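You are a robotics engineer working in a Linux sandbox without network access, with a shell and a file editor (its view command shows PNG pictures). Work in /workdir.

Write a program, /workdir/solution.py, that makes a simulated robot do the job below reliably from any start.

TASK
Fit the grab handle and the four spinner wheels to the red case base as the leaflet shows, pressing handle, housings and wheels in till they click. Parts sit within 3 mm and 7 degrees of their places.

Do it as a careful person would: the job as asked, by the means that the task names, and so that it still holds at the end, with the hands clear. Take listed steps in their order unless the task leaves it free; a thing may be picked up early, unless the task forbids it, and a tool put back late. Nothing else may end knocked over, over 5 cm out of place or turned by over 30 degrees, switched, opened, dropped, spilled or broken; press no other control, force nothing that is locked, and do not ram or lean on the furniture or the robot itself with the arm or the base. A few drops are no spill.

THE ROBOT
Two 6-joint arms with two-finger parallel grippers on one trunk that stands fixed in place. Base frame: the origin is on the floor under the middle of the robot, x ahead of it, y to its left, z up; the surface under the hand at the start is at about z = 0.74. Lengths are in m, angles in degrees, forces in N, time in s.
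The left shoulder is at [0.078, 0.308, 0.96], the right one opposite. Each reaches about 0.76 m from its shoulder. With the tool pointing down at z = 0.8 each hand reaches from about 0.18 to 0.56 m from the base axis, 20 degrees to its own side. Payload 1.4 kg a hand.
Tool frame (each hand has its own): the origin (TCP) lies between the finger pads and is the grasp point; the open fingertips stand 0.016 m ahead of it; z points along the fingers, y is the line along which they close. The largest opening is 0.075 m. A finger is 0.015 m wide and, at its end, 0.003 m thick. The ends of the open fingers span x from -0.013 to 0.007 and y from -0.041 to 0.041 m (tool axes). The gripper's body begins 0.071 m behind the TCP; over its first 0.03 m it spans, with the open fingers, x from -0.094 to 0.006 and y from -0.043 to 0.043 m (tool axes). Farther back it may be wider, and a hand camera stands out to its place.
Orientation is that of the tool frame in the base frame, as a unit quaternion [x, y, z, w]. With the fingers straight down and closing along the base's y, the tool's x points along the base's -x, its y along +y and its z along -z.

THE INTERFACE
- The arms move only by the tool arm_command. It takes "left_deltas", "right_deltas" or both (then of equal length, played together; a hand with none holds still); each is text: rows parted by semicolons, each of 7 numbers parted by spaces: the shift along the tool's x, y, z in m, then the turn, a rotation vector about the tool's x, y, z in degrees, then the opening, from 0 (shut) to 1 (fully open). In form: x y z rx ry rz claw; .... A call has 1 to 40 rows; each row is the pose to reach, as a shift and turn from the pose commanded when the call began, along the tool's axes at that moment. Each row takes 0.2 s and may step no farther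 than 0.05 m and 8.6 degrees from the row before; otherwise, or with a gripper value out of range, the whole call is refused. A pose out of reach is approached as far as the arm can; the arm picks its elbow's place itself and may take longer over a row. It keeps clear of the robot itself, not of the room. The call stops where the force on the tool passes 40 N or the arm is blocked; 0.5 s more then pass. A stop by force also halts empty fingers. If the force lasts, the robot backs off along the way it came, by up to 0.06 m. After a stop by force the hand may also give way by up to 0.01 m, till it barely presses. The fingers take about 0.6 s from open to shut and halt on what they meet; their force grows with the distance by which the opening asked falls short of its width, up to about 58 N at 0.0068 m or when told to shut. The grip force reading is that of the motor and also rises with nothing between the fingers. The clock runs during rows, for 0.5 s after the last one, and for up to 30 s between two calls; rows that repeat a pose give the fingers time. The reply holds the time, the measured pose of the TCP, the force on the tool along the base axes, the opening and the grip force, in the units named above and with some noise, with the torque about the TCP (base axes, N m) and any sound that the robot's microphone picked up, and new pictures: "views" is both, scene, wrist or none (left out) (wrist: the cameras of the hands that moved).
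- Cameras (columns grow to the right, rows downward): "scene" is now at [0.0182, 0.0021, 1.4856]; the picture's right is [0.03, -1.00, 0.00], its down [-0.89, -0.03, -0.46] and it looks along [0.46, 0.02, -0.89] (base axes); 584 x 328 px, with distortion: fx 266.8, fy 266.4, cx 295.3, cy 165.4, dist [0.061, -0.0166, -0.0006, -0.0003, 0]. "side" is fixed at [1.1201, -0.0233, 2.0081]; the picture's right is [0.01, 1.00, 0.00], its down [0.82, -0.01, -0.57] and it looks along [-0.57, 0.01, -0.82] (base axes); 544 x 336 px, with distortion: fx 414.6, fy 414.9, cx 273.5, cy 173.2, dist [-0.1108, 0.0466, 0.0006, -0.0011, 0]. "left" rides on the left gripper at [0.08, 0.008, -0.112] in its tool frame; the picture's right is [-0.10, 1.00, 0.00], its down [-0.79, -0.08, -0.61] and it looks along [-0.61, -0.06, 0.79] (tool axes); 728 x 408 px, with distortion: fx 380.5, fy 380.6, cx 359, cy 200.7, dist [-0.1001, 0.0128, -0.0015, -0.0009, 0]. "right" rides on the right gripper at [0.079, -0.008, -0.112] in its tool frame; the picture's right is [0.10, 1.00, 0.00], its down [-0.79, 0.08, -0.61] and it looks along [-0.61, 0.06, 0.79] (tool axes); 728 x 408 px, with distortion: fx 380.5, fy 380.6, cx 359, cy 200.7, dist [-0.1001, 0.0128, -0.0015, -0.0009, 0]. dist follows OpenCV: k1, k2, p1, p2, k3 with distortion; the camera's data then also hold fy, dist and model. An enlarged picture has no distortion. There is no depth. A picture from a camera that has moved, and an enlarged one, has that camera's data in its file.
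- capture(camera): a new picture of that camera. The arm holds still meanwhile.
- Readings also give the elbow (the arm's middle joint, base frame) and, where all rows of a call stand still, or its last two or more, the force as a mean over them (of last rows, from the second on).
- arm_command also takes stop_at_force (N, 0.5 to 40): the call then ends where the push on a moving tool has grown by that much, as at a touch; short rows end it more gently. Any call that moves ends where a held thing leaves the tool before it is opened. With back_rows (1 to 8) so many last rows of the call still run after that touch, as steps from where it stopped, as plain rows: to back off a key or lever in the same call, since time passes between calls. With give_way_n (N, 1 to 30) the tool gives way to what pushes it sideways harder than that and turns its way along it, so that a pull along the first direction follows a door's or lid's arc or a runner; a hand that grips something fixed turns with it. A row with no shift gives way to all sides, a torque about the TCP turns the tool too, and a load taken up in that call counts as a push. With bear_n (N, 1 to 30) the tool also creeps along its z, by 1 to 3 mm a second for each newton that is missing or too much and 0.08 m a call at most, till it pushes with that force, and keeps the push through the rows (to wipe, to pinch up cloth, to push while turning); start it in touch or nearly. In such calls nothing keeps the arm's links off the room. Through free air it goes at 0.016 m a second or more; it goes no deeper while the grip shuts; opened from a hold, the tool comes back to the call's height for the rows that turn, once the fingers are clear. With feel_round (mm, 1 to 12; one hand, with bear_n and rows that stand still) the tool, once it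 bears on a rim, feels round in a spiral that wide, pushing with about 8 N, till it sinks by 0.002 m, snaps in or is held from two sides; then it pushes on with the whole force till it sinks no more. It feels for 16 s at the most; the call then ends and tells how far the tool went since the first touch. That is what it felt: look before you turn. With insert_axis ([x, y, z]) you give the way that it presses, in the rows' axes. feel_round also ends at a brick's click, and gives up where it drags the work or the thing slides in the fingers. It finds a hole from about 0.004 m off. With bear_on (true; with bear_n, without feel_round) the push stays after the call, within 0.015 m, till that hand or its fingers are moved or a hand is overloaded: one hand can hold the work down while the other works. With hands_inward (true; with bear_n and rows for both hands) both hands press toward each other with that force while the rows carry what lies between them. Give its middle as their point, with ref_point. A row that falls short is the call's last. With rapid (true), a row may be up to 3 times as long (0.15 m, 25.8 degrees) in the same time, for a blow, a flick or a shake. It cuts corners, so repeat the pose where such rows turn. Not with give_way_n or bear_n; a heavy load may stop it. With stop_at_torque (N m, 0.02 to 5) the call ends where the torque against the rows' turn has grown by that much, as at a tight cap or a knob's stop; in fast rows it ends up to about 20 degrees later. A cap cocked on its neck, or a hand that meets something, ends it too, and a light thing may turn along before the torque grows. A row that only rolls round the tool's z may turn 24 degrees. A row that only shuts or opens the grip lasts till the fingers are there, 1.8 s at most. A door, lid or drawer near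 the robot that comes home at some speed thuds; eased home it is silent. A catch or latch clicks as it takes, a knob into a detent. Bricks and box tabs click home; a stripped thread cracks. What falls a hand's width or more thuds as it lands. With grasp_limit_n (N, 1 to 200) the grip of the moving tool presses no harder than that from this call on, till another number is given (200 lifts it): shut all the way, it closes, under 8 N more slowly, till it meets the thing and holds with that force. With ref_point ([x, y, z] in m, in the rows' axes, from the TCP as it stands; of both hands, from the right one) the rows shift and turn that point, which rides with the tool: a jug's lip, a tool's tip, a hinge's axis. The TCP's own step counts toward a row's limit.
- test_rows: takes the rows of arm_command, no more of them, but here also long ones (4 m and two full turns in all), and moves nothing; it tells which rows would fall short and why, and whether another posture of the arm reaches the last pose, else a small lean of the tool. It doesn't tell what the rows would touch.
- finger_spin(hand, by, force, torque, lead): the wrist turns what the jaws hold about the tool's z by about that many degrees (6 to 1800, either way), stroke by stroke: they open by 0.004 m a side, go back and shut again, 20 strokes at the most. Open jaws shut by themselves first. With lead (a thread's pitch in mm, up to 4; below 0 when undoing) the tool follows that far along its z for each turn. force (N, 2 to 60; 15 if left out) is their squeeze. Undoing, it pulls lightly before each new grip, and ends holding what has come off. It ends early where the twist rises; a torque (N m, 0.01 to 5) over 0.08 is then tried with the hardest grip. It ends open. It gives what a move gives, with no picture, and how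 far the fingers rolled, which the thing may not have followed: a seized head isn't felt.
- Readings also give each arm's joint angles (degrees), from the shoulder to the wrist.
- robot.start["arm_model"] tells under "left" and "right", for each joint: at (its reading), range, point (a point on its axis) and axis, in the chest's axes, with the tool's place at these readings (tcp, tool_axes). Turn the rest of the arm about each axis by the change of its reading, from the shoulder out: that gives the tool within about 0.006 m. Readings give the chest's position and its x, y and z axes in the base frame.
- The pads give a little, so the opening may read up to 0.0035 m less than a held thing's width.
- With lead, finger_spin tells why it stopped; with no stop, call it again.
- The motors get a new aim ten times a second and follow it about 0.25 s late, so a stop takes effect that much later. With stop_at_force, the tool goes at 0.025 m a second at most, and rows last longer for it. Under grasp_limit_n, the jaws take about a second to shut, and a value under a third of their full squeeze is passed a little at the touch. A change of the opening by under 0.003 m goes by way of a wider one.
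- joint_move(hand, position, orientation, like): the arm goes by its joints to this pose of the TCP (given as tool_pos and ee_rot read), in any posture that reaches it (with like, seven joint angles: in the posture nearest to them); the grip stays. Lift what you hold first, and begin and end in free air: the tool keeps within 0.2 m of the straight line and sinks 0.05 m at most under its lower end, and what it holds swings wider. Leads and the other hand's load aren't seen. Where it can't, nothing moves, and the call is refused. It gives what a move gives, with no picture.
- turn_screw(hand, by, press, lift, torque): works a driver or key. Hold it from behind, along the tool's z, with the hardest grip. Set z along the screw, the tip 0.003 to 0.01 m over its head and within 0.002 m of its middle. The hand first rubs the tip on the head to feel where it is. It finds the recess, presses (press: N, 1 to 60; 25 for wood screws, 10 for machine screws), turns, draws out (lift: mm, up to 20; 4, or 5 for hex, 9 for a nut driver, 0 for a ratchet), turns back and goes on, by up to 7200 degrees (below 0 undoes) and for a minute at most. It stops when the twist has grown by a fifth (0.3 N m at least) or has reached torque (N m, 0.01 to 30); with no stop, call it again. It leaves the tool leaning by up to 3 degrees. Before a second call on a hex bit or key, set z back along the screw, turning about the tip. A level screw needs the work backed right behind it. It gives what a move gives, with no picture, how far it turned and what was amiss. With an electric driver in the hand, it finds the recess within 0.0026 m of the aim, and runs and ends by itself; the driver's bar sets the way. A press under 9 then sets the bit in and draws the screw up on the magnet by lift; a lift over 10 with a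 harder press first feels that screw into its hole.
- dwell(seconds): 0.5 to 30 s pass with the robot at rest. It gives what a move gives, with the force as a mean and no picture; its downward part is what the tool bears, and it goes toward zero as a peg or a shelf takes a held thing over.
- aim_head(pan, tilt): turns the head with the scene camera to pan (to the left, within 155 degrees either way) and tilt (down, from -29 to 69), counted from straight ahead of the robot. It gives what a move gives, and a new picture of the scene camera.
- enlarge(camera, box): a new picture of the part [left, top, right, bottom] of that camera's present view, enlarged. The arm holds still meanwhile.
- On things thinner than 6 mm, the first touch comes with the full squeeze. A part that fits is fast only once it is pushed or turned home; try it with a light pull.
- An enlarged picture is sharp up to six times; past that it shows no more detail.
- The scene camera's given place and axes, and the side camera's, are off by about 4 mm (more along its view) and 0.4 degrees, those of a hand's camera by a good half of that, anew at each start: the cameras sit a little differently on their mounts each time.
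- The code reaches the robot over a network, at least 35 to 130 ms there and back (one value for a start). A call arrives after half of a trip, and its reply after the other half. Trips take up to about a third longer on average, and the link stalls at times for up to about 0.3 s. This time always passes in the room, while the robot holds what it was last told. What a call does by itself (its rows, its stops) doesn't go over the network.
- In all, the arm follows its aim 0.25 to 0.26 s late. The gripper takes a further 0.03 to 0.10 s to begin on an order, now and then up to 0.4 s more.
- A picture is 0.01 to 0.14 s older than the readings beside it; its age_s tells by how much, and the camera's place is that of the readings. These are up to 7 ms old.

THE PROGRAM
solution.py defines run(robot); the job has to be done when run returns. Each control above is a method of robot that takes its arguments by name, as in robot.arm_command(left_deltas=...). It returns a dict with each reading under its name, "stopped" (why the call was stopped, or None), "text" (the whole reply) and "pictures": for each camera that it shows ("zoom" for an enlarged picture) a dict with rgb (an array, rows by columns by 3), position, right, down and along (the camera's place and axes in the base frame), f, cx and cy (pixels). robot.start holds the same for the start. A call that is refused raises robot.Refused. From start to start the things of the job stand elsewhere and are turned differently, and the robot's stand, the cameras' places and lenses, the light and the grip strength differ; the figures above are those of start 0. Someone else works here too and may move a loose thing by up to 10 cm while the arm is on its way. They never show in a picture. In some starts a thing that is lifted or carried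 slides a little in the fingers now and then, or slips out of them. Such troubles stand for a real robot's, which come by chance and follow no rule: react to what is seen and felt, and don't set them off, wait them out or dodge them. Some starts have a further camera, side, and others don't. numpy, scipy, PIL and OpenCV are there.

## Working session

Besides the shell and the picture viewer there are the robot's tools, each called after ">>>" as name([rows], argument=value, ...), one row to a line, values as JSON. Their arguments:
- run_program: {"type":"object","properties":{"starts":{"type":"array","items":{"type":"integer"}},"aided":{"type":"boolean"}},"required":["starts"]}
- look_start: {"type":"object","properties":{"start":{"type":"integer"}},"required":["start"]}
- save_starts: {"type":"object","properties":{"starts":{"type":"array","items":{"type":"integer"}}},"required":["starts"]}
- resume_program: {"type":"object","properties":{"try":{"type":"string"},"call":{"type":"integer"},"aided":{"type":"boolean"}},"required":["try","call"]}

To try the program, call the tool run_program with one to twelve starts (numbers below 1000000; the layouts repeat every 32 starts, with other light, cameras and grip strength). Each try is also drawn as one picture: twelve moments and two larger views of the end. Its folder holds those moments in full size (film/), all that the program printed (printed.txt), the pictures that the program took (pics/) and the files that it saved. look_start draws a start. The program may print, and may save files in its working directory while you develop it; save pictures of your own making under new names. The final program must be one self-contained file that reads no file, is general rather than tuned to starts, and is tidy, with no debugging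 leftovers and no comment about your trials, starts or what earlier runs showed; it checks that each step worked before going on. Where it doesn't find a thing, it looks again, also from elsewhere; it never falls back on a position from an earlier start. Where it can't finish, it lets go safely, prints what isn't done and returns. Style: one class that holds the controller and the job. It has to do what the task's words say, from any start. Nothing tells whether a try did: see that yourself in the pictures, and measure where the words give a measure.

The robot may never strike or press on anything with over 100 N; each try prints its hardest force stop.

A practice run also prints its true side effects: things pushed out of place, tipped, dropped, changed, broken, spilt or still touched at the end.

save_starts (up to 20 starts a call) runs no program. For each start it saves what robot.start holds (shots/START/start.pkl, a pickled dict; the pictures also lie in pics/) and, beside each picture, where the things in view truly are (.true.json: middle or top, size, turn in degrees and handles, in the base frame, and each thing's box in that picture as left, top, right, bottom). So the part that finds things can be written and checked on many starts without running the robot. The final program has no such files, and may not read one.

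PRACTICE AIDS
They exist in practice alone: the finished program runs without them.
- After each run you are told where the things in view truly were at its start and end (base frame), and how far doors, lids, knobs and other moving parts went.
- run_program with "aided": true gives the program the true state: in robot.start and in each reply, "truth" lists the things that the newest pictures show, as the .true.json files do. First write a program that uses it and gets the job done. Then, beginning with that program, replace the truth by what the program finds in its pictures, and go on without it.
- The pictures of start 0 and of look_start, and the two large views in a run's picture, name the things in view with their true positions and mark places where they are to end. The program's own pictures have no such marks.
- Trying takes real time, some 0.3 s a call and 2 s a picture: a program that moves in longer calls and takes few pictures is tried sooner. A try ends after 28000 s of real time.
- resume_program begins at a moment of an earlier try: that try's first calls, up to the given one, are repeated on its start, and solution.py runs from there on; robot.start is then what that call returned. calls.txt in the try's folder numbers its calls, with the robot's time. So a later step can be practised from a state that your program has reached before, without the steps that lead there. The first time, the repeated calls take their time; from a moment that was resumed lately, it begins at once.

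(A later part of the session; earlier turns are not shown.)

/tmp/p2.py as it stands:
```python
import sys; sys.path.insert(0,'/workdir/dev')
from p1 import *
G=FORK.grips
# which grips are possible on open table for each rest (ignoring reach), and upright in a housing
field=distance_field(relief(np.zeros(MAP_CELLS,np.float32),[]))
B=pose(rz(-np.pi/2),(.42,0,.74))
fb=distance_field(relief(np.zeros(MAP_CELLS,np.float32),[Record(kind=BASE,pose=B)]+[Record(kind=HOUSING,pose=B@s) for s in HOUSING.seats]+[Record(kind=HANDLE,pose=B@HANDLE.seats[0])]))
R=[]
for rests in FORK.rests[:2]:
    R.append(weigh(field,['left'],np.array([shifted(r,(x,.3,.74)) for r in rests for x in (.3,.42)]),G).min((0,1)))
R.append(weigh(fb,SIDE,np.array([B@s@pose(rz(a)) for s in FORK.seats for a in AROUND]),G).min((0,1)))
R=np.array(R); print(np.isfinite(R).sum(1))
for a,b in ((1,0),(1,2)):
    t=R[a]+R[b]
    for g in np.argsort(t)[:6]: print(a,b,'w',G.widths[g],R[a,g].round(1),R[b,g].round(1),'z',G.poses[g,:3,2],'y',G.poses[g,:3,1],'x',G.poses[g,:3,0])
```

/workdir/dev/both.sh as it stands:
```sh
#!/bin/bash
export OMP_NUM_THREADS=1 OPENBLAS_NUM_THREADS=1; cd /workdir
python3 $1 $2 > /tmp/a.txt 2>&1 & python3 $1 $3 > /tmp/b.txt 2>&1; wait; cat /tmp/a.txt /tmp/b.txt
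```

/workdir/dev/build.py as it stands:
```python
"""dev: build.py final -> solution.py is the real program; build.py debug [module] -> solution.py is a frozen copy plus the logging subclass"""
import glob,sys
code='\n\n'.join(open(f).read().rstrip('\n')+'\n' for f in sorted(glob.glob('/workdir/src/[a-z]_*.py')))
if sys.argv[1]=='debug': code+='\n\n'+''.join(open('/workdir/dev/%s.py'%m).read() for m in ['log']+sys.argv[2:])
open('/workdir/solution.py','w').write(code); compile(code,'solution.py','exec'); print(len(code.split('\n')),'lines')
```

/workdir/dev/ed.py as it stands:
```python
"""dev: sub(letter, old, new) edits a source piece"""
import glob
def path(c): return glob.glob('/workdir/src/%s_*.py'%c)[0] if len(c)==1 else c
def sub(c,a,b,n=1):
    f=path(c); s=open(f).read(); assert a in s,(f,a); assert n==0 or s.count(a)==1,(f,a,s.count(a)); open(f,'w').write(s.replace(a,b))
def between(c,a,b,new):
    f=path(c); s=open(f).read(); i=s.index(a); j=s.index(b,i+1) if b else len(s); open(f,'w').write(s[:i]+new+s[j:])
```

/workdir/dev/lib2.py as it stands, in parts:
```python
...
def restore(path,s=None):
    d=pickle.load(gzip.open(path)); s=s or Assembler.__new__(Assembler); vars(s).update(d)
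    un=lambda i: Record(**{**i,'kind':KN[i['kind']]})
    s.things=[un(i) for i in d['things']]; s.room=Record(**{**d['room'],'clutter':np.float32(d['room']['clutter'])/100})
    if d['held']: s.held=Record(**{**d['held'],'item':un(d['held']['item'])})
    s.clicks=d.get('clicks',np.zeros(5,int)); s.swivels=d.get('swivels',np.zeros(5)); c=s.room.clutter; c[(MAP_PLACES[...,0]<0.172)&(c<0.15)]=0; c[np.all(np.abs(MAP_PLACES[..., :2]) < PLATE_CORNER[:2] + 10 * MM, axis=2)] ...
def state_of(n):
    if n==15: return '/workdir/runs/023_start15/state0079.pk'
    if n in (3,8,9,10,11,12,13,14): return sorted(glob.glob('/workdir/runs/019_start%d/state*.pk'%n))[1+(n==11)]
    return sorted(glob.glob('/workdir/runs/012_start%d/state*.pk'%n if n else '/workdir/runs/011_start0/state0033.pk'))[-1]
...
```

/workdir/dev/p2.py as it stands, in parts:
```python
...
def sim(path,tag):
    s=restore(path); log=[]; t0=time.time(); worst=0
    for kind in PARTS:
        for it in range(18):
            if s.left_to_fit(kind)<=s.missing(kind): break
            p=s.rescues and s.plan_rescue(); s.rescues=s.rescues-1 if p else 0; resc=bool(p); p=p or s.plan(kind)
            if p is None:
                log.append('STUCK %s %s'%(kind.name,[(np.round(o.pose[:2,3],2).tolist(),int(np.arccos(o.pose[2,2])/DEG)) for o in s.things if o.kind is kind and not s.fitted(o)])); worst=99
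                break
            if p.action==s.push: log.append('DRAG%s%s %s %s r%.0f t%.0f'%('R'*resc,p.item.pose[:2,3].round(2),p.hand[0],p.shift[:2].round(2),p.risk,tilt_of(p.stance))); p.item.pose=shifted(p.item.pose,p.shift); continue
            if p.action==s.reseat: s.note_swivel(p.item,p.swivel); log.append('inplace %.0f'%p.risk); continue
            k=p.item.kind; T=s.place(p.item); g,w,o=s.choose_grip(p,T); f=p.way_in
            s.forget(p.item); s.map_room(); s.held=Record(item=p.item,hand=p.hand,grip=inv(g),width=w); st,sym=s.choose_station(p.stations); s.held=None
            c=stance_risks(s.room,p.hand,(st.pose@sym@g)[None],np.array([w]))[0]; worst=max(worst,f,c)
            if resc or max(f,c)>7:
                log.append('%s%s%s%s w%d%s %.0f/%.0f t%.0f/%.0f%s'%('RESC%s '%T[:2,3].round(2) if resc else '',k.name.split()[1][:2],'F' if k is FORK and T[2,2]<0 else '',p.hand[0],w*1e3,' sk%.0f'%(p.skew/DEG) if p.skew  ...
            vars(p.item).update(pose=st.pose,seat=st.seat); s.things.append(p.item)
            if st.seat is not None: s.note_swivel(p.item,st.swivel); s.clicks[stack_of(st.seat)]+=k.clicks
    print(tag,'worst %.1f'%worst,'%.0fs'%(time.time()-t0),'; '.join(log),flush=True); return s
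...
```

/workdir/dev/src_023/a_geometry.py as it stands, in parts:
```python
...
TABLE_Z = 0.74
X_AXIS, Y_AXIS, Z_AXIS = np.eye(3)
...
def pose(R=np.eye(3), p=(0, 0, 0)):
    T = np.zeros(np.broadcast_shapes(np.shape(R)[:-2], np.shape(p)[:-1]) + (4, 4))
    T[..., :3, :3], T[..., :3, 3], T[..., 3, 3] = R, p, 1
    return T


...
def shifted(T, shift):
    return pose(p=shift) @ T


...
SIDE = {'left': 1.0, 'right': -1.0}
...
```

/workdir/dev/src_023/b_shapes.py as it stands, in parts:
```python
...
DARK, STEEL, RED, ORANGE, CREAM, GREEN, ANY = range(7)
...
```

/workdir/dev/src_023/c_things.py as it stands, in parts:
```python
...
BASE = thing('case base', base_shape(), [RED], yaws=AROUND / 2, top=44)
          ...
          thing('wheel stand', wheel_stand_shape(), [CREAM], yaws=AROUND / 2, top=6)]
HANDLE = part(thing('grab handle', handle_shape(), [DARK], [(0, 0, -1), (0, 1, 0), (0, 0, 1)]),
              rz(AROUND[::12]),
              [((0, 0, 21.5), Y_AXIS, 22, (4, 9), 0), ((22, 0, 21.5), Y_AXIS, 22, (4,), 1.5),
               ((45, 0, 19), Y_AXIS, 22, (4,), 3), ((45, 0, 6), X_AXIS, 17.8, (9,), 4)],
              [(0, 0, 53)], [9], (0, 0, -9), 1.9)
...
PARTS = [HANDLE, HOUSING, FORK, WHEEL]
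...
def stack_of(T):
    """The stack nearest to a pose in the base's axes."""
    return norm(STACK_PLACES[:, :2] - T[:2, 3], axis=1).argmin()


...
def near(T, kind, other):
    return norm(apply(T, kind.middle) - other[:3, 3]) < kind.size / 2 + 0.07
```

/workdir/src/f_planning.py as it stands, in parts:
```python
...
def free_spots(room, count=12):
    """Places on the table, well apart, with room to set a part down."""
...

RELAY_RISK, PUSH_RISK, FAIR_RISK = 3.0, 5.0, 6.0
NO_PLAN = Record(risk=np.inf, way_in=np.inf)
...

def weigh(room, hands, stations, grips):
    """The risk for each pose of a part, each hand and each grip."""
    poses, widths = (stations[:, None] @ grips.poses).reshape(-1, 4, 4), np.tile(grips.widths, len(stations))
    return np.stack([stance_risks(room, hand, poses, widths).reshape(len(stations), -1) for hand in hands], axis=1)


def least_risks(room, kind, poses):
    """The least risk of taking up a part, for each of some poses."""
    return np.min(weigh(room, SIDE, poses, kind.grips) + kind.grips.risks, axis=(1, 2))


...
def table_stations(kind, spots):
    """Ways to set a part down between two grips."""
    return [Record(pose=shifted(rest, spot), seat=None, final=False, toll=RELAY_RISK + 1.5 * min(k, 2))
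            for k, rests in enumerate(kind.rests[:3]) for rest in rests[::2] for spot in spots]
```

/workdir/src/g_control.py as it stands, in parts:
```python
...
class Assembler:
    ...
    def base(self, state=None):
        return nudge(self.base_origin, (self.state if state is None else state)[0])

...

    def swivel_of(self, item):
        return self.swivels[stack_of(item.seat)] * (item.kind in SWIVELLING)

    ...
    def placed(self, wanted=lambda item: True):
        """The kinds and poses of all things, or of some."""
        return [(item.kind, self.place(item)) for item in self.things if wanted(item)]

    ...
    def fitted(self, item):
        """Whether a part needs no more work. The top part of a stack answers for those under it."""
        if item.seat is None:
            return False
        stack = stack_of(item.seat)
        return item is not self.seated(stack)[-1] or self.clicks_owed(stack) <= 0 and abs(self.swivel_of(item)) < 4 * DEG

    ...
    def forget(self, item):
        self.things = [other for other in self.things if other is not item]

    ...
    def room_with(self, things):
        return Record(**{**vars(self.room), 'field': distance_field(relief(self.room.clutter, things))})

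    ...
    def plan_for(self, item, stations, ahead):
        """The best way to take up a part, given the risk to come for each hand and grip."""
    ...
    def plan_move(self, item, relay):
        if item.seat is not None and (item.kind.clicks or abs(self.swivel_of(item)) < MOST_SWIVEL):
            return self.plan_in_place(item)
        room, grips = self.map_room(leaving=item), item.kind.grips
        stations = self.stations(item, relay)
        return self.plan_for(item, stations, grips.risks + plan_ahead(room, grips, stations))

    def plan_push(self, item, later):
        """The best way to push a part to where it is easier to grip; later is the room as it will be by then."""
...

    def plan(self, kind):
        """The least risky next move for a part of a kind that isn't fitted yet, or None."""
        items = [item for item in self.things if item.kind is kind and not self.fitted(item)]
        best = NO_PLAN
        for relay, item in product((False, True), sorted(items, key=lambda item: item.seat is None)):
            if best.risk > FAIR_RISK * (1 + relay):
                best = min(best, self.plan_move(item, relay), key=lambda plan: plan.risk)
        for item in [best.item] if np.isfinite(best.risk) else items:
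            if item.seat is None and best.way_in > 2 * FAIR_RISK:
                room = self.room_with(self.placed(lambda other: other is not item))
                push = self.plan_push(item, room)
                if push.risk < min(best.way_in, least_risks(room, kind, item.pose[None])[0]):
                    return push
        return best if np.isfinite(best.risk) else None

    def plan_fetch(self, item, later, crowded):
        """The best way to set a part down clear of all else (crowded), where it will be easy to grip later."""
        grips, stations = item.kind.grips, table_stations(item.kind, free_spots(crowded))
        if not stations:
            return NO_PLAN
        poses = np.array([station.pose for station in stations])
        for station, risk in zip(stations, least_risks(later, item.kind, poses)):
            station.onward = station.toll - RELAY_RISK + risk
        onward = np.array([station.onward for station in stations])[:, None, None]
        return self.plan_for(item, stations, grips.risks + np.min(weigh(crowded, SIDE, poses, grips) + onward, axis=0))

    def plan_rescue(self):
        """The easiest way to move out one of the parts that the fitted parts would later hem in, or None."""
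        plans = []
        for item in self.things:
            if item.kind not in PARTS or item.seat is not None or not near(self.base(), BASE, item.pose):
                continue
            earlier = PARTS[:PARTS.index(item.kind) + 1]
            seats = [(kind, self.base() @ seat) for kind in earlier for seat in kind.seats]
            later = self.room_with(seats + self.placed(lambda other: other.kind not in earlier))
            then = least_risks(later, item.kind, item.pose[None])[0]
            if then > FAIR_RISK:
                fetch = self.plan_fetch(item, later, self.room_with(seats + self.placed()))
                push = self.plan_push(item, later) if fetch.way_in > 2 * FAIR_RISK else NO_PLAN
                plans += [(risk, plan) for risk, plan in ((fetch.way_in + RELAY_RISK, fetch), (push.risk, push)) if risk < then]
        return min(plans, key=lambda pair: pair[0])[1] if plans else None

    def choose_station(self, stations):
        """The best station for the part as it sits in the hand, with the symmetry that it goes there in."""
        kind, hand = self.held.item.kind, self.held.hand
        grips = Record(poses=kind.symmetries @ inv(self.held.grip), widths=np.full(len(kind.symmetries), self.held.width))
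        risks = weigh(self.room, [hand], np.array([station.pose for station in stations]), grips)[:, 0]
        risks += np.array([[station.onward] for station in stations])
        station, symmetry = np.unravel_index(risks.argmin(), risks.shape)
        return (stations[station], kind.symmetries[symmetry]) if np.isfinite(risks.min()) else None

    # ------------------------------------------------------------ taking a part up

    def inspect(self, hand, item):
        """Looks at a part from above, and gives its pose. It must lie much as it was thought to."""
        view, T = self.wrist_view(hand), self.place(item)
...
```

```bash
cd /workdir; PYTHONPATH=dev python3 - <<'EOF'
from ed import *
between('g','    def plan(self, kind)','    def choose_station(self','''    def plan_fetch(self, item, later, crowded):
        """The best way to set a part down clear of all else (crowded), where it will be easy to grip later."""
        grips, stations = item.kind.grips, table_stations(item.kind, free_spots(crowded))
        if not stations:
            return NO_PLAN
        poses = np.array([station.pose for station in stations])
        for station, risk in zip(stations, least_risks(later, item.kind, poses)):
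            station.onward = station.toll - RELAY_RISK + risk
        onward = np.array([station.onward for station in stations])[:, None, None]
        plan = self.plan_for(item, stations, grips.risks + np.min(weigh(crowded, SIDE, poses, grips) + onward, axis=0))
        return Record(**{**vars(plan), 'risk': plan.way_in + RELAY_RISK})

    def plan_freeing(self, item, fitted, neighbours=2):
        """The best step toward an easy grip on a loose part once some kinds are fitted.

        That may be to leave it (no action), to carry or push it away, or first to carry away one of its neighbours.
        """
        seats = [(kind, self.base() @ seat) for kind in fitted for seat in kind.seats]
        later = self.room_with(seats + self.placed(lambda other: other.kind not in fitted and other is not item))
        best = Record(action=None, risk=least_risks(later, item.kind, item.pose[None])[0])
        if best.risk < FAIR_RISK:
            return best
        crowded = self.room_with(seats + self.placed())
        best = min(best, self.plan_fetch(item, later, crowded), key=risk_of)
        if best.risk > HIGH_RISK:
            best = min(best, self.plan_push(item, later), key=risk_of)
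        others = [other for other in self.loose() if other is not item]
        for other in sorted(others, key=lambda other: norm(other.pose[:2, 3] - item.pose[:2, 3]))[:neighbours]:
            fetch = self.plan_fetch(other, later, crowded) if best.risk > HIGH_RISK else NO_PLAN
            if fetch.risk < best.risk:
                self.forget(other)
                fetch.risk += self.plan_freeing(item, fitted, 0).risk
                self.things.append(other)
                best = min(best, fetch, key=risk_of)
        return best

    def plan_rescue(self):
        """The easiest way to move out one of the parts that the fitted parts would later hem in, or None."""
        plans = [self.plan_freeing(item, PARTS[:PARTS.index(item.kind) + 1]) for item in self.loose()
                 if near(self.base(), BASE, item.pose)]
        return min((plan for plan in plans if plan.action), key=risk_of, default=None)

    def plan(self, kind):
        """The least risky next move for a part of a kind that isn't fitted yet, or None."""
        items = [item for item in self.things if item.kind is kind and not self.fitted(item)]
        best = NO_PLAN
        for relay, item in product((False, True), sorted(items, key=lambda item: item.seat is None)):
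            if best.risk > FAIR_RISK * (1 + relay):
                best = min(best, self.plan_move(item, relay), key=risk_of)
        for item in [best.item] if np.isfinite(best.risk) else items:
            if item.seat is None and best.way_in > HIGH_RISK:
                step = self.plan_freeing(item, [])
                if step.action and step.risk < best.way_in:
                    return step
        return best if np.isfinite(best.risk) else None

''')
sub('f',"RELAY_RISK, PUSH_RISK, FAIR_RISK = 3.0, 5.0, 6.0","RELAY_RISK, PUSH_RISK, FAIR_RISK, HIGH_RISK = 3.0, 5.0, 6.0, 12.0")
sub('f',"def weigh(room","def risk_of(plan):\n    return plan.risk\n\n\ndef weigh(room")
sub('g','''    def swivel_of(self''','''    def loose(self):
        return [item for item in self.things if item.kind in PARTS and item.seat is None]

    def swivel_of(self''')
sub('c',"[DARK], [(0, 0, -1), (0, 1, 0), (0, 0, 1)]),","[DARK], [(0, 0, -1), (0, 0.24, -0.97), (0, 1, 0), (0, 0, 1)]),")
sub('c',"((45, 0, 6), X_AXIS, 17.8, (9,), 4)],","((45, 0, 6), X_AXIS, 17.8, (9,), 4), ((0, 0, 21.7), Z_AXIS, 12, (10,), 4)],")
EOF
python3 dev/build.py debug; cat > dev/p5.py <<'EOF'
"""dev: every kind in every rest, on the open table"""
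from p2 import *
import p2
def case(kind,r,yaw,spot):
    s=restore(state_of(13)); s.rescues=0
    s.things=[i for i in s.things if i.kind not in PARTS]
    for k in PARTS[:PARTS.index(kind)+1]:
        for seat in k.seats[:len(k.seats)-(k is kind)]:
            s.things.append(Record(kind=k,pose=s.base()@seat,seat=seat,quality=0)); s.clicks[stack_of(seat)]+=k.clicks
    s.things.append(Record(kind=kind,pose=shifted(kind.rests[r,yaw],(*spot,TABLE_Z)),seat=None,quality=.5)); return s
for a in sys.argv[1:]:
    kind=PARTS[int(a[0])]; r=int(a[1])
    for yaw,spot in ((2,(0.33,0.3)),(9,(0.38,-0.38)),(16,(0.25,0.02))):
        p2.restore=lambda _: case(kind,r,yaw,spot); p2.VERBOSE=1; sim(None,'%s rest %d %s'%(kind.name,r,spot))
EOF
sed -i 's/if resc or max(f,c)>7:/if resc or VERBOSE or max(f,c)>7:/; s/^def sim/VERBOSE=0\ndef sim/' dev/p2.py; dev/both.sh dev/p5.py "02 03" "11 12"; dev/both.sh dev/p2.py "11" "6 15"
```

```text
2115 lines
grab handle rest 2 (0.33, 0.3) worst 10.8 1s hal w12 0/11 t0/76>tab; hal w22 1/0 t33/30
grab handle rest 2 (0.38, -0.38) worst 15.5 1s har w12 0/15 t0/76>tab; hal w22 0/0 t20/15
grab handle rest 2 (0.25, 0.02) worst 10.8 1s hal w12 2/11 t0/76>tab; hal w22 0/0 t20/15
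grab handle rest 3 (0.33, 0.3) worst 10.8 2s hal w17 5/2 t45/45>tab; hal w12 0/11 t0/76>tab; hal w22 0/0 t20/15
grab handle rest 3 (0.38, -0.38) worst 10.8 3s har w17 5/2 t45/45>tab; hal w12 0/11 t0/76>tab; hal w22 1/0 t33/30
grab handle rest 3 (0.25, 0.02) worst 21.4 3s har w17 sk-35 21/4 t45/45>tab; hal w12 0/11 t0/76>tab; hal w22 1/0 t33/30
swivel housing rest 1 (0.33, 0.3) worst 3.5 2s hol w54 1/2 t45/45>tab; hor w54 1/3 t45/45
swivel housing rest 1 (0.38, -0.38) worst 3.5 2s hor w54 1/2 t45/45>tab; hor w54 2/3 t45/45
swivel housing rest 1 (0.25, 0.02) worst 3.5 4s hor w54 0/0 t0/0>tab; hor w54 1/2 t45/45>tab; hor w54 2/3 t45/45
swivel housing rest 2 (0.33, 0.3) worst 3.5 0s hol w54 2/3 t45/45
swivel housing rest 2 (0.38, -0.38) worst 3.5 0s hor w54 1/3 t45/45
swivel housing rest 2 (0.25, 0.02) worst 5.6 0s hor w54 1/6 t30/60
11 worst 6.9 155s RESC[ 0.22 -0.1 ] whr w50 1/0 t15/15>tab; DRAGR[0.21 0.09] l [-0.   -0.11] r11 t30; DRAG[0.21 0.25] l [0.   0.19] r10 t15
6 worst 6.7 78s DRAGR[0.68 0.13] l [0.   0.07] r29 t30; RESC[0.68 0.2 ] fol w29 4/1 t29/29>tab; inplace 0; inplace 3
15 worst 10.9 13s har w12 0/11 t3/76>tab; hol w54 7/3 t15/15
```

>>> run_program(starts=[11,6,15,3,32,39])

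```text
start 11: the program ran to its end; ended at 1370 s after 1008 calls; force stops 0; side effects: none; picture: runs/024_start11/film.png
truly, at the start (base frame, m): red case base middle [0.355, 0.13, 0.767], turned -90.0 degrees; wheel fork middle [0.53, 0.283, 0.754], turned -68.0 degrees; wheel fork middle [0.518, 0.164, 0.754], turned -160.0 degrees; wheel fork middle [0.344, 0.533, 0.753], turned 113.0 degrees; wheel fork middle [0.22, 0.232, 0.754], turned -146.0 degrees; swivel housing middle [0.206, 0.082, 0.754], turned 137.0 degrees; twin wheel middle [0.22, -0.107, 0.765], turned 161.0 degrees; swivel housing middle [0.231, 0.463, 0.754], turned 12.0 degrees; twin wheel middle [0.638, -0.077, 0.765], turned -163.0 degrees; swivel housing middle [0.326, 0.394, 0.754], turned -90.0 degrees; twin wheel middle [0.381, -0.154, 0.771], turned -90.0 degrees; swivel housing middle [0.209, 0.347, 0.754], turned -167.0 degrees; twin wheel middle [0.496, -0.039, 0.765], turned -44.0 degrees; grab handle middle [0.289, -0.105, 0.758], turned -92.0 degrees; fork stand middle [0.45, 0.405, 0.752], turned -90.0 degrees; wheel stand middle [0.425, -0.15, 0.745], turned -90.0 degrees
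truly, at the end (base frame, m): red case base middle [0.359, 0.129, 0.766], turned -91.0 degrees; wheel fork middle [0.419, 0.015, 0.823], turned -92.0 degrees; wheel fork middle [0.423, 0.24, 0.823], turned -90.0 degrees; wheel fork middle [0.305, 0.017, 0.823], turned -91.0 degrees; wheel fork middle [0.309, 0.241, 0.823], turned -91.0 degrees; swivel housing middle [0.3, 0.018, 0.798], turned 89.0 degrees; twin wheel middle [0.313, 0.017, 0.844], turned 89.0 degrees; swivel housing middle [0.414, 0.015, 0.798], turned -91.0 degrees; twin wheel middle [0.427, 0.015, 0.844], turned -91.0 degrees; swivel housing middle [0.419, 0.239, 0.798], turned -91.0 degrees; twin wheel middle [0.317, 0.241, 0.844], turned -91.0 degrees; swivel housing middle [0.305, 0.242, 0.798], turned -91.0 degrees; twin wheel middle [0.432, 0.24, 0.844], turned -91.0 degrees; grab handle middle [0.359, 0.129, 0.803], turned -91.0 degrees; fork stand middle [0.45, 0.405, 0.752], turned -90.0 degrees; wheel stand middle [0.425, -0.15, 0.745], turned -90.0 degrees
Setback: can't get at the swivel housing
Setback: can't get at the swivel housing
Setback: can't get at the swivel housing
Setback: can't get at the swivel housing
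Setback: can't get at the swivel housing
Setback: can't get at the swivel housing
Setback: can't get at the swivel housing
Setback: can't get at the swivel housing
Setback: can't get at the swivel housing
Setback: can't get at the swivel housing
Setback: can't get at the swivel housing
Setback: can't get at the wheel fork
Setback: can't get at the twin wheel
All parts are fitted.

start 6: the program ran to its end; ended at 987 s after 742 calls; force stops 0; side effects: none; picture: runs/024_start6/film.png
truly, at the start (base frame, m): red case base middle [0.521, 0.054, 0.767], turned -91.0 degrees; wheel fork middle [0.544, 0.421, 0.753], turned 136.0 degrees; wheel fork middle [0.665, 0.137, 0.754], turned -14.0 degrees; wheel fork middle [0.394, 0.225, 0.754], turned 173.0 degrees; wheel fork middle [0.614, 0.433, 0.754], turned 77.0 degrees; swivel housing middle [0.363, 0.081, 0.754], turned -121.0 degrees; twin wheel middle [0.644, -0.159, 0.771], turned 0.0 degrees; swivel housing middle [0.369, 0.339, 0.754], turned -98.0 degrees; twin wheel middle [0.593, -0.403, 0.765], turned -9.0 degrees; swivel housing middle [0.454, 0.338, 0.754], turned -59.0 degrees; twin wheel middle [0.659, -0.26, 0.771], turned 13.0 degrees; swivel housing middle [0.407, 0.451, 0.754], turned -172.0 degrees; twin wheel middle [0.38, -0.369, 0.765], turned 14.0 degrees; grab handle middle [0.371, -0.038, 0.758], turned -73.0 degrees; fork stand middle [0.6, 0.305, 0.752], turned -90.0 degrees; wheel stand middle [0.59, -0.208, 0.745], turned -79.0 degrees
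truly, at the end (base frame, m): red case base middle [0.52, 0.053, 0.766], turned -92.0 degrees; wheel fork middle [0.585, 0.163, 0.823], turned -92.0 degrees; wheel fork middle [0.577, -0.061, 0.823], turned -91.0 degrees; wheel fork middle [0.471, 0.167, 0.823], turned -93.0 degrees; wheel fork middle [0.463, -0.057, 0.823], turned -91.0 degrees; swivel housing middle [0.467, 0.167, 0.798], turned 178.0 degrees; twin wheel middle [0.48, 0.166, 0.844], turned 88.0 degrees; swivel housing middle [0.581, 0.163, 0.798], turned -92.0 degrees; twin wheel middle [0.472, -0.058, 0.844], turned 89.0 degrees; swivel housing middle [0.459, -0.057, 0.798], turned -92.0 degrees; twin wheel middle [0.594, 0.163, 0.844], turned 88.0 degrees; swivel housing middle [0.573, -0.061, 0.798], turned 88.0 degrees; twin wheel middle [0.586, -0.061, 0.844], turned 90.0 degrees; grab handle middle [0.52, 0.053, 0.803], turned -92.0 degrees
Setback: the wheel fork didn't go in
All parts are fitted.

start 15: the program ran to its end; ended at 836 s after 734 calls; force stops 0; side effects: none; picture: runs/024_start15/film.png
truly, at the start (base frame, m): red case base middle [0.359, 0.013, 0.767], turned 8.0 degrees; wheel fork middle [0.581, 0.457, 0.754], turned -22.0 degrees; wheel fork middle [0.406, 0.47, 0.754], turned -85.0 degrees; wheel fork middle [0.188, 0.487, 0.754], turned 21.0 degrees; wheel fork middle [0.347, 0.363, 0.754], turned -105.0 degrees; swivel housing middle [0.21, 0.215, 0.754], turned 89.0 degrees; twin wheel middle [0.236, -0.184, 0.765], turned 173.0 degrees; swivel housing middle [0.26, 0.289, 0.754], turned 170.0 degrees; twin wheel middle [0.225, -0.332, 0.765], turned -135.0 degrees; swivel housing middle [0.351, 0.183, 0.754], turned -8.0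 degrees; twin wheel middle [0.296, -0.12, 0.765], turned 21.0 degrees; swivel housing middle [0.627, 0.351, 0.754], turned -53.0 degrees; twin wheel middle [0.605, -0.211, 0.765], turned -107.0 degrees; grab handle middle [0.459, -0.378, 0.758], turned -138.0 degrees; fork stand middle [0.45, 0.305, 0.752], turned -90.0 degrees; wheel stand middle [0.413, -0.216, 0.745], turned -80.0 degrees
truly, at the end (base frame, m): red case base middle [0.356, 0.018, 0.766], turned 9.0 degrees; wheel fork middle [0.236, 0.061, 0.823], turned 9.0 degrees; wheel fork middle [0.458, 0.095, 0.823], turned 8.0 degrees; wheel fork middle [0.253, -0.051, 0.823], turned 9.0 degrees; wheel fork middle [0.474, -0.018, 0.823], turned 8.0 degrees; swivel housing middle [0.236, 0.057, 0.798], turned 99.0 degrees; twin wheel middle [0.473, -0.01, 0.844], turned -172.0 degrees; swivel housing middle [0.458, 0.091, 0.798], turned 9.0 degrees; twin wheel middle [0.234, 0.07, 0.844], turned 9.0 degrees; swivel housing middle [0.475, -0.022, 0.798], turned 8.0 degrees; twin wheel middle [0.457, 0.104, 0.844], turned 9.0 degrees; swivel housing middle [0.253, -0.055, 0.798], turned -81.0 degrees; twin wheel middle [0.252, -0.043, 0.844], turned 9.0 degrees; grab handle middle [0.356, 0.018, 0.803], turned -172.0 degrees; fork stand middle [0.45, 0.305, 0.752], turned -90.0 degrees; wheel stand middle [0.413, -0.216, 0.745], turned -80.0 degrees
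All parts are fitted.

start 3: the program ran to its end; ended at 1023 s after 820 calls; force stops 0; side effects: none; picture: runs/024_start3/film.png
truly, at the start (base frame, m): red case base middle [0.398, -0.012, 0.767], turned 87.0 degrees; wheel fork middle [0.222, 0.149, 0.753], turned -56.0 degrees; wheel fork middle [0.565, 0.299, 0.754], turned 7.0 degrees; wheel fork middle [0.434, 0.344, 0.754], turned 132.0 degrees; wheel fork middle [0.282, 0.429, 0.754], turned 4.0 degrees; swivel housing middle [0.232, 0.08, 0.754], turned 82.0 degrees; twin wheel middle [0.317, -0.231, 0.765], turned -101.0 degrees; swivel housing middle [0.242, 0.287, 0.754], turned 49.0 degrees; twin wheel middle [0.603, -0.328, 0.765], turned 62.0 degrees; swivel housing middle [0.599, 0.352, 0.754], turned 126.0 degrees; twin wheel middle [0.203, -0.047, 0.765], turned -103.0 degrees; swivel housing middle [0.335, 0.302, 0.754], turned 78.0 degrees; twin wheel middle [0.417, -0.449, 0.765], turned 12.0 degrees; grab handle middle [0.253, -0.334, 0.758], turned 164.0 degrees; wheel stand middle [0.425, -0.3, 0.745], turned -90.0 degrees; fork stand middle [0.45, 0.255, 0.752], turned -90.0 degrees
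truly, at the end (base frame, m): red case base middle [0.398, -0.009, 0.766], turned 88.0 degrees; wheel fork middle [0.332, -0.119, 0.823], turned 88.0 degrees; wheel fork middle [0.341, 0.105, 0.823], turned 87.0 degrees; wheel fork middle [0.455, 0.1, 0.823], turned 89.0 degrees; wheel fork middle [0.446, -0.123, 0.823], turned 88.0 degrees; swivel housing middle [0.337, -0.119, 0.798], turned -92.0 degrees; twin wheel middle [0.446, 0.101, 0.844], turned -91.0 degrees; swivel housing middle [0.46, 0.1, 0.798], turned 178.0 degrees; twin wheel middle [0.323, -0.118, 0.844], turned 87.0 degrees; swivel housing middle [0.45, -0.123, 0.798], turned 88.0 degrees; twin wheel middle [0.333, 0.105, 0.844], turned -93.0 degrees; swivel housing middle [0.346, 0.105, 0.798], turned 88.0 degrees; twin wheel middle [0.437, -0.123, 0.844], turned 88.0 degrees; grab handle middle [0.398, -0.009, 0.803], turned -92.0 degrees; wheel stand middle [0.425, -0.3, 0.745], turned -90.0 degrees; fork stand middle [0.45, 0.255, 0.752], turned -90.0 degrees
Setback: the base isn't where it was
All parts are fitted.

start 32: the program ran to its end; ended at 800 s after 659 calls; force stops 0; side effects: none; picture: runs/024_start32/film.png
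truly, at the start (base frame, m): red case base middle [0.413, -0.001, 0.767], turned -90.0 degrees; wheel fork middle [0.38, 0.225, 0.754], turned -165.0 degrees; wheel fork middle [0.471, 0.289, 0.76], turned -106.0 degrees; wheel fork middle [0.588, 0.02, 0.753], turned 26.0 degrees; wheel fork middle [0.55, 0.096, 0.754], turned 37.0 degrees; swivel housing middle [0.516, 0.408, 0.754], turned 0.0 degrees; twin wheel middle [0.243, -0.069, 0.765], turned -99.0 degrees; swivel housing middle [0.265, 0.329, 0.754], turned -168.0 degrees; twin wheel middle [0.327, -0.32, 0.765], turned 123.0 degrees; swivel housing middle [0.261, 0.003, 0.754], turned -72.0 degrees; twin wheel middle [0.462, -0.424, 0.765], turned -108.0 degrees; swivel housing middle [0.267, 0.177, 0.754], turned -164.0 degrees; twin wheel middle [0.597, -0.403, 0.765], turned -158.0 degrees; grab handle middle [0.286, -0.278, 0.758], turned 88.0 degrees; wheel stand middle [0.473, -0.277, 0.745], turned -84.0 degrees; fork stand middle [0.498, 0.272, 0.752], turned -107.0 degrees
truly, at the end (base frame, m): red case base middle [0.412, -0.002, 0.766], turned -90.0 degrees; wheel fork middle [0.36, 0.111, 0.823], turned -90.0 degrees; wheel fork middle [0.472, -0.114, 0.823], turned -90.0 degrees; wheel fork middle [0.358, -0.113, 0.823], turned -90.0 degrees; wheel fork middle [0.474, 0.11, 0.823], turned -89.0 degrees; swivel housing middle [0.354, -0.113, 0.798], turned -90.0 degrees; twin wheel middle [0.369, 0.111, 0.844], turned -90.0 degrees; swivel housing middle [0.356, 0.111, 0.798], turned 180.0 degrees; twin wheel middle [0.481, -0.114, 0.844], turned 90.0 degrees; swivel housing middle [0.468, -0.114, 0.798], turned 180.0 degrees; twin wheel middle [0.367, -0.113, 0.844], turned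 -90.0 degrees; swivel housing middle [0.47, 0.11, 0.798], turned 179.0 degrees; twin wheel middle [0.482, 0.11, 0.844], turned -91.0 degrees; grab handle middle [0.412, -0.002, 0.803], turned 90.0 degrees; wheel stand middle [0.473, -0.277, 0.745], turned -84.0 degrees; fork stand middle [0.498, 0.272, 0.752], turned -107.0 degrees
All parts are fitted.

start 39: the program ran to its end; ended at 961 s after 727 calls; force stops 0; side effects: none; picture: runs/024_start39/film.png
truly, at the start (base frame, m): red case base middle [0.405, 0.03, 0.767], turned -90.0 degrees; wheel fork middle [0.549, 0.125, 0.754], turned 93.0 degrees; wheel fork middle [0.577, 0.217, 0.753], turned -134.0 degrees; wheel fork middle [0.228, 0.134, 0.754], turned 92.0 degrees; wheel fork middle [0.497, 0.335, 0.759], turned -122.0 degrees; swivel housing middle [0.284, 0.262, 0.754], turned -49.0 degrees; twin wheel middle [0.338, -0.266, 0.765], turned 53.0 degrees; swivel housing middle [0.26, 0.35, 0.754], turned -95.0 degrees; twin wheel middle [0.565, -0.013, 0.765], turned 154.0 degrees; swivel housing middle [0.366, 0.415, 0.754], turned -113.0 degrees; twin wheel middle [0.455, -0.407, 0.765], turned -23.0 degrees; swivel housing middle [0.379, 0.3, 0.754], turned -151.0 degrees; twin wheel middle [0.29, -0.255, 0.765], turned 150.0 degrees; grab handle middle [0.675, -0.265, 0.758], turned 76.0 degrees; wheel stand middle [0.482, -0.241, 0.745], turned -92.0 degrees; fork stand middle [0.504, 0.318, 0.752], turned -91.0 degrees
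truly, at the end (base frame, m): red case base middle [0.404, 0.031, 0.766], turned -90.0 degrees; wheel fork middle [0.466, -0.081, 0.823], turned -89.0 degrees; wheel fork middle [0.351, 0.143, 0.823], turned -90.0 degrees; wheel fork middle [0.466, 0.143, 0.823], turned -91.0 degrees; wheel fork middle [0.352, -0.082, 0.823], turned -90.0 degrees; swivel housing middle [0.461, 0.143, 0.798], turned -90.0 degrees; twin wheel middle [0.474, -0.081, 0.844], turned 91.0 degrees; swivel housing middle [0.461, -0.081, 0.798], turned -180.0 degrees; twin wheel middle [0.474, 0.143, 0.844], turned 89.0 degrees; swivel housing middle [0.347, -0.081, 0.798], turned -180.0 degrees; twin wheel middle [0.36, 0.143, 0.844], turned 90.0 degrees; swivel housing middle [0.347, 0.143, 0.798], turned 90.0 degrees; twin wheel middle [0.36, -0.082, 0.844], turned -90.0 degrees; grab handle middle [0.404, 0.031, 0.803], turned 91.0 degrees; fork stand middle [0.504, 0.318, 0.752], turned -91.0 degrees; wheel stand middle [0.482, -0.241, 0.745], turned -92.0 degrees
All parts are fitted.
```

```bash
cd /workdir && wc -l src/*.py solution.py && ls runs | tail -20 && python3 dev/brief.py 024 11 | cut -c1-220 | head -120
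```

```text
   178 src/a_geometry.py
   128 src/b_shapes.py
   116 src/c_things.py
   135 src/d_edges.py
   226 src/e_finding.py
   267 src/f_planning.py
   961 src/g_control.py
  2114 solution.py
  4125 total
019_start3
019_start8
019_start9
020_start13
021_start11
022_start0
023_start0
023_start11
023_start13
023_start15
023_start4
023_start6
023_start7
023_start9
024_start11
024_start15
024_start3
024_start32
024_start39
024_start6
024_start11 | Rwhr (0.22,-0.10) r15 w50 >tab16 | Rhol sk77 (0.21,0.09) r11 | hal r0 w22 >15 ok | hol r1 w54 >0 ok | hol r1 w54 >14 ok | hol r3 w54 >30 ok | hor (0.20,-0.01) r8 w54 !!219 can't get at the swivel housing | 
```

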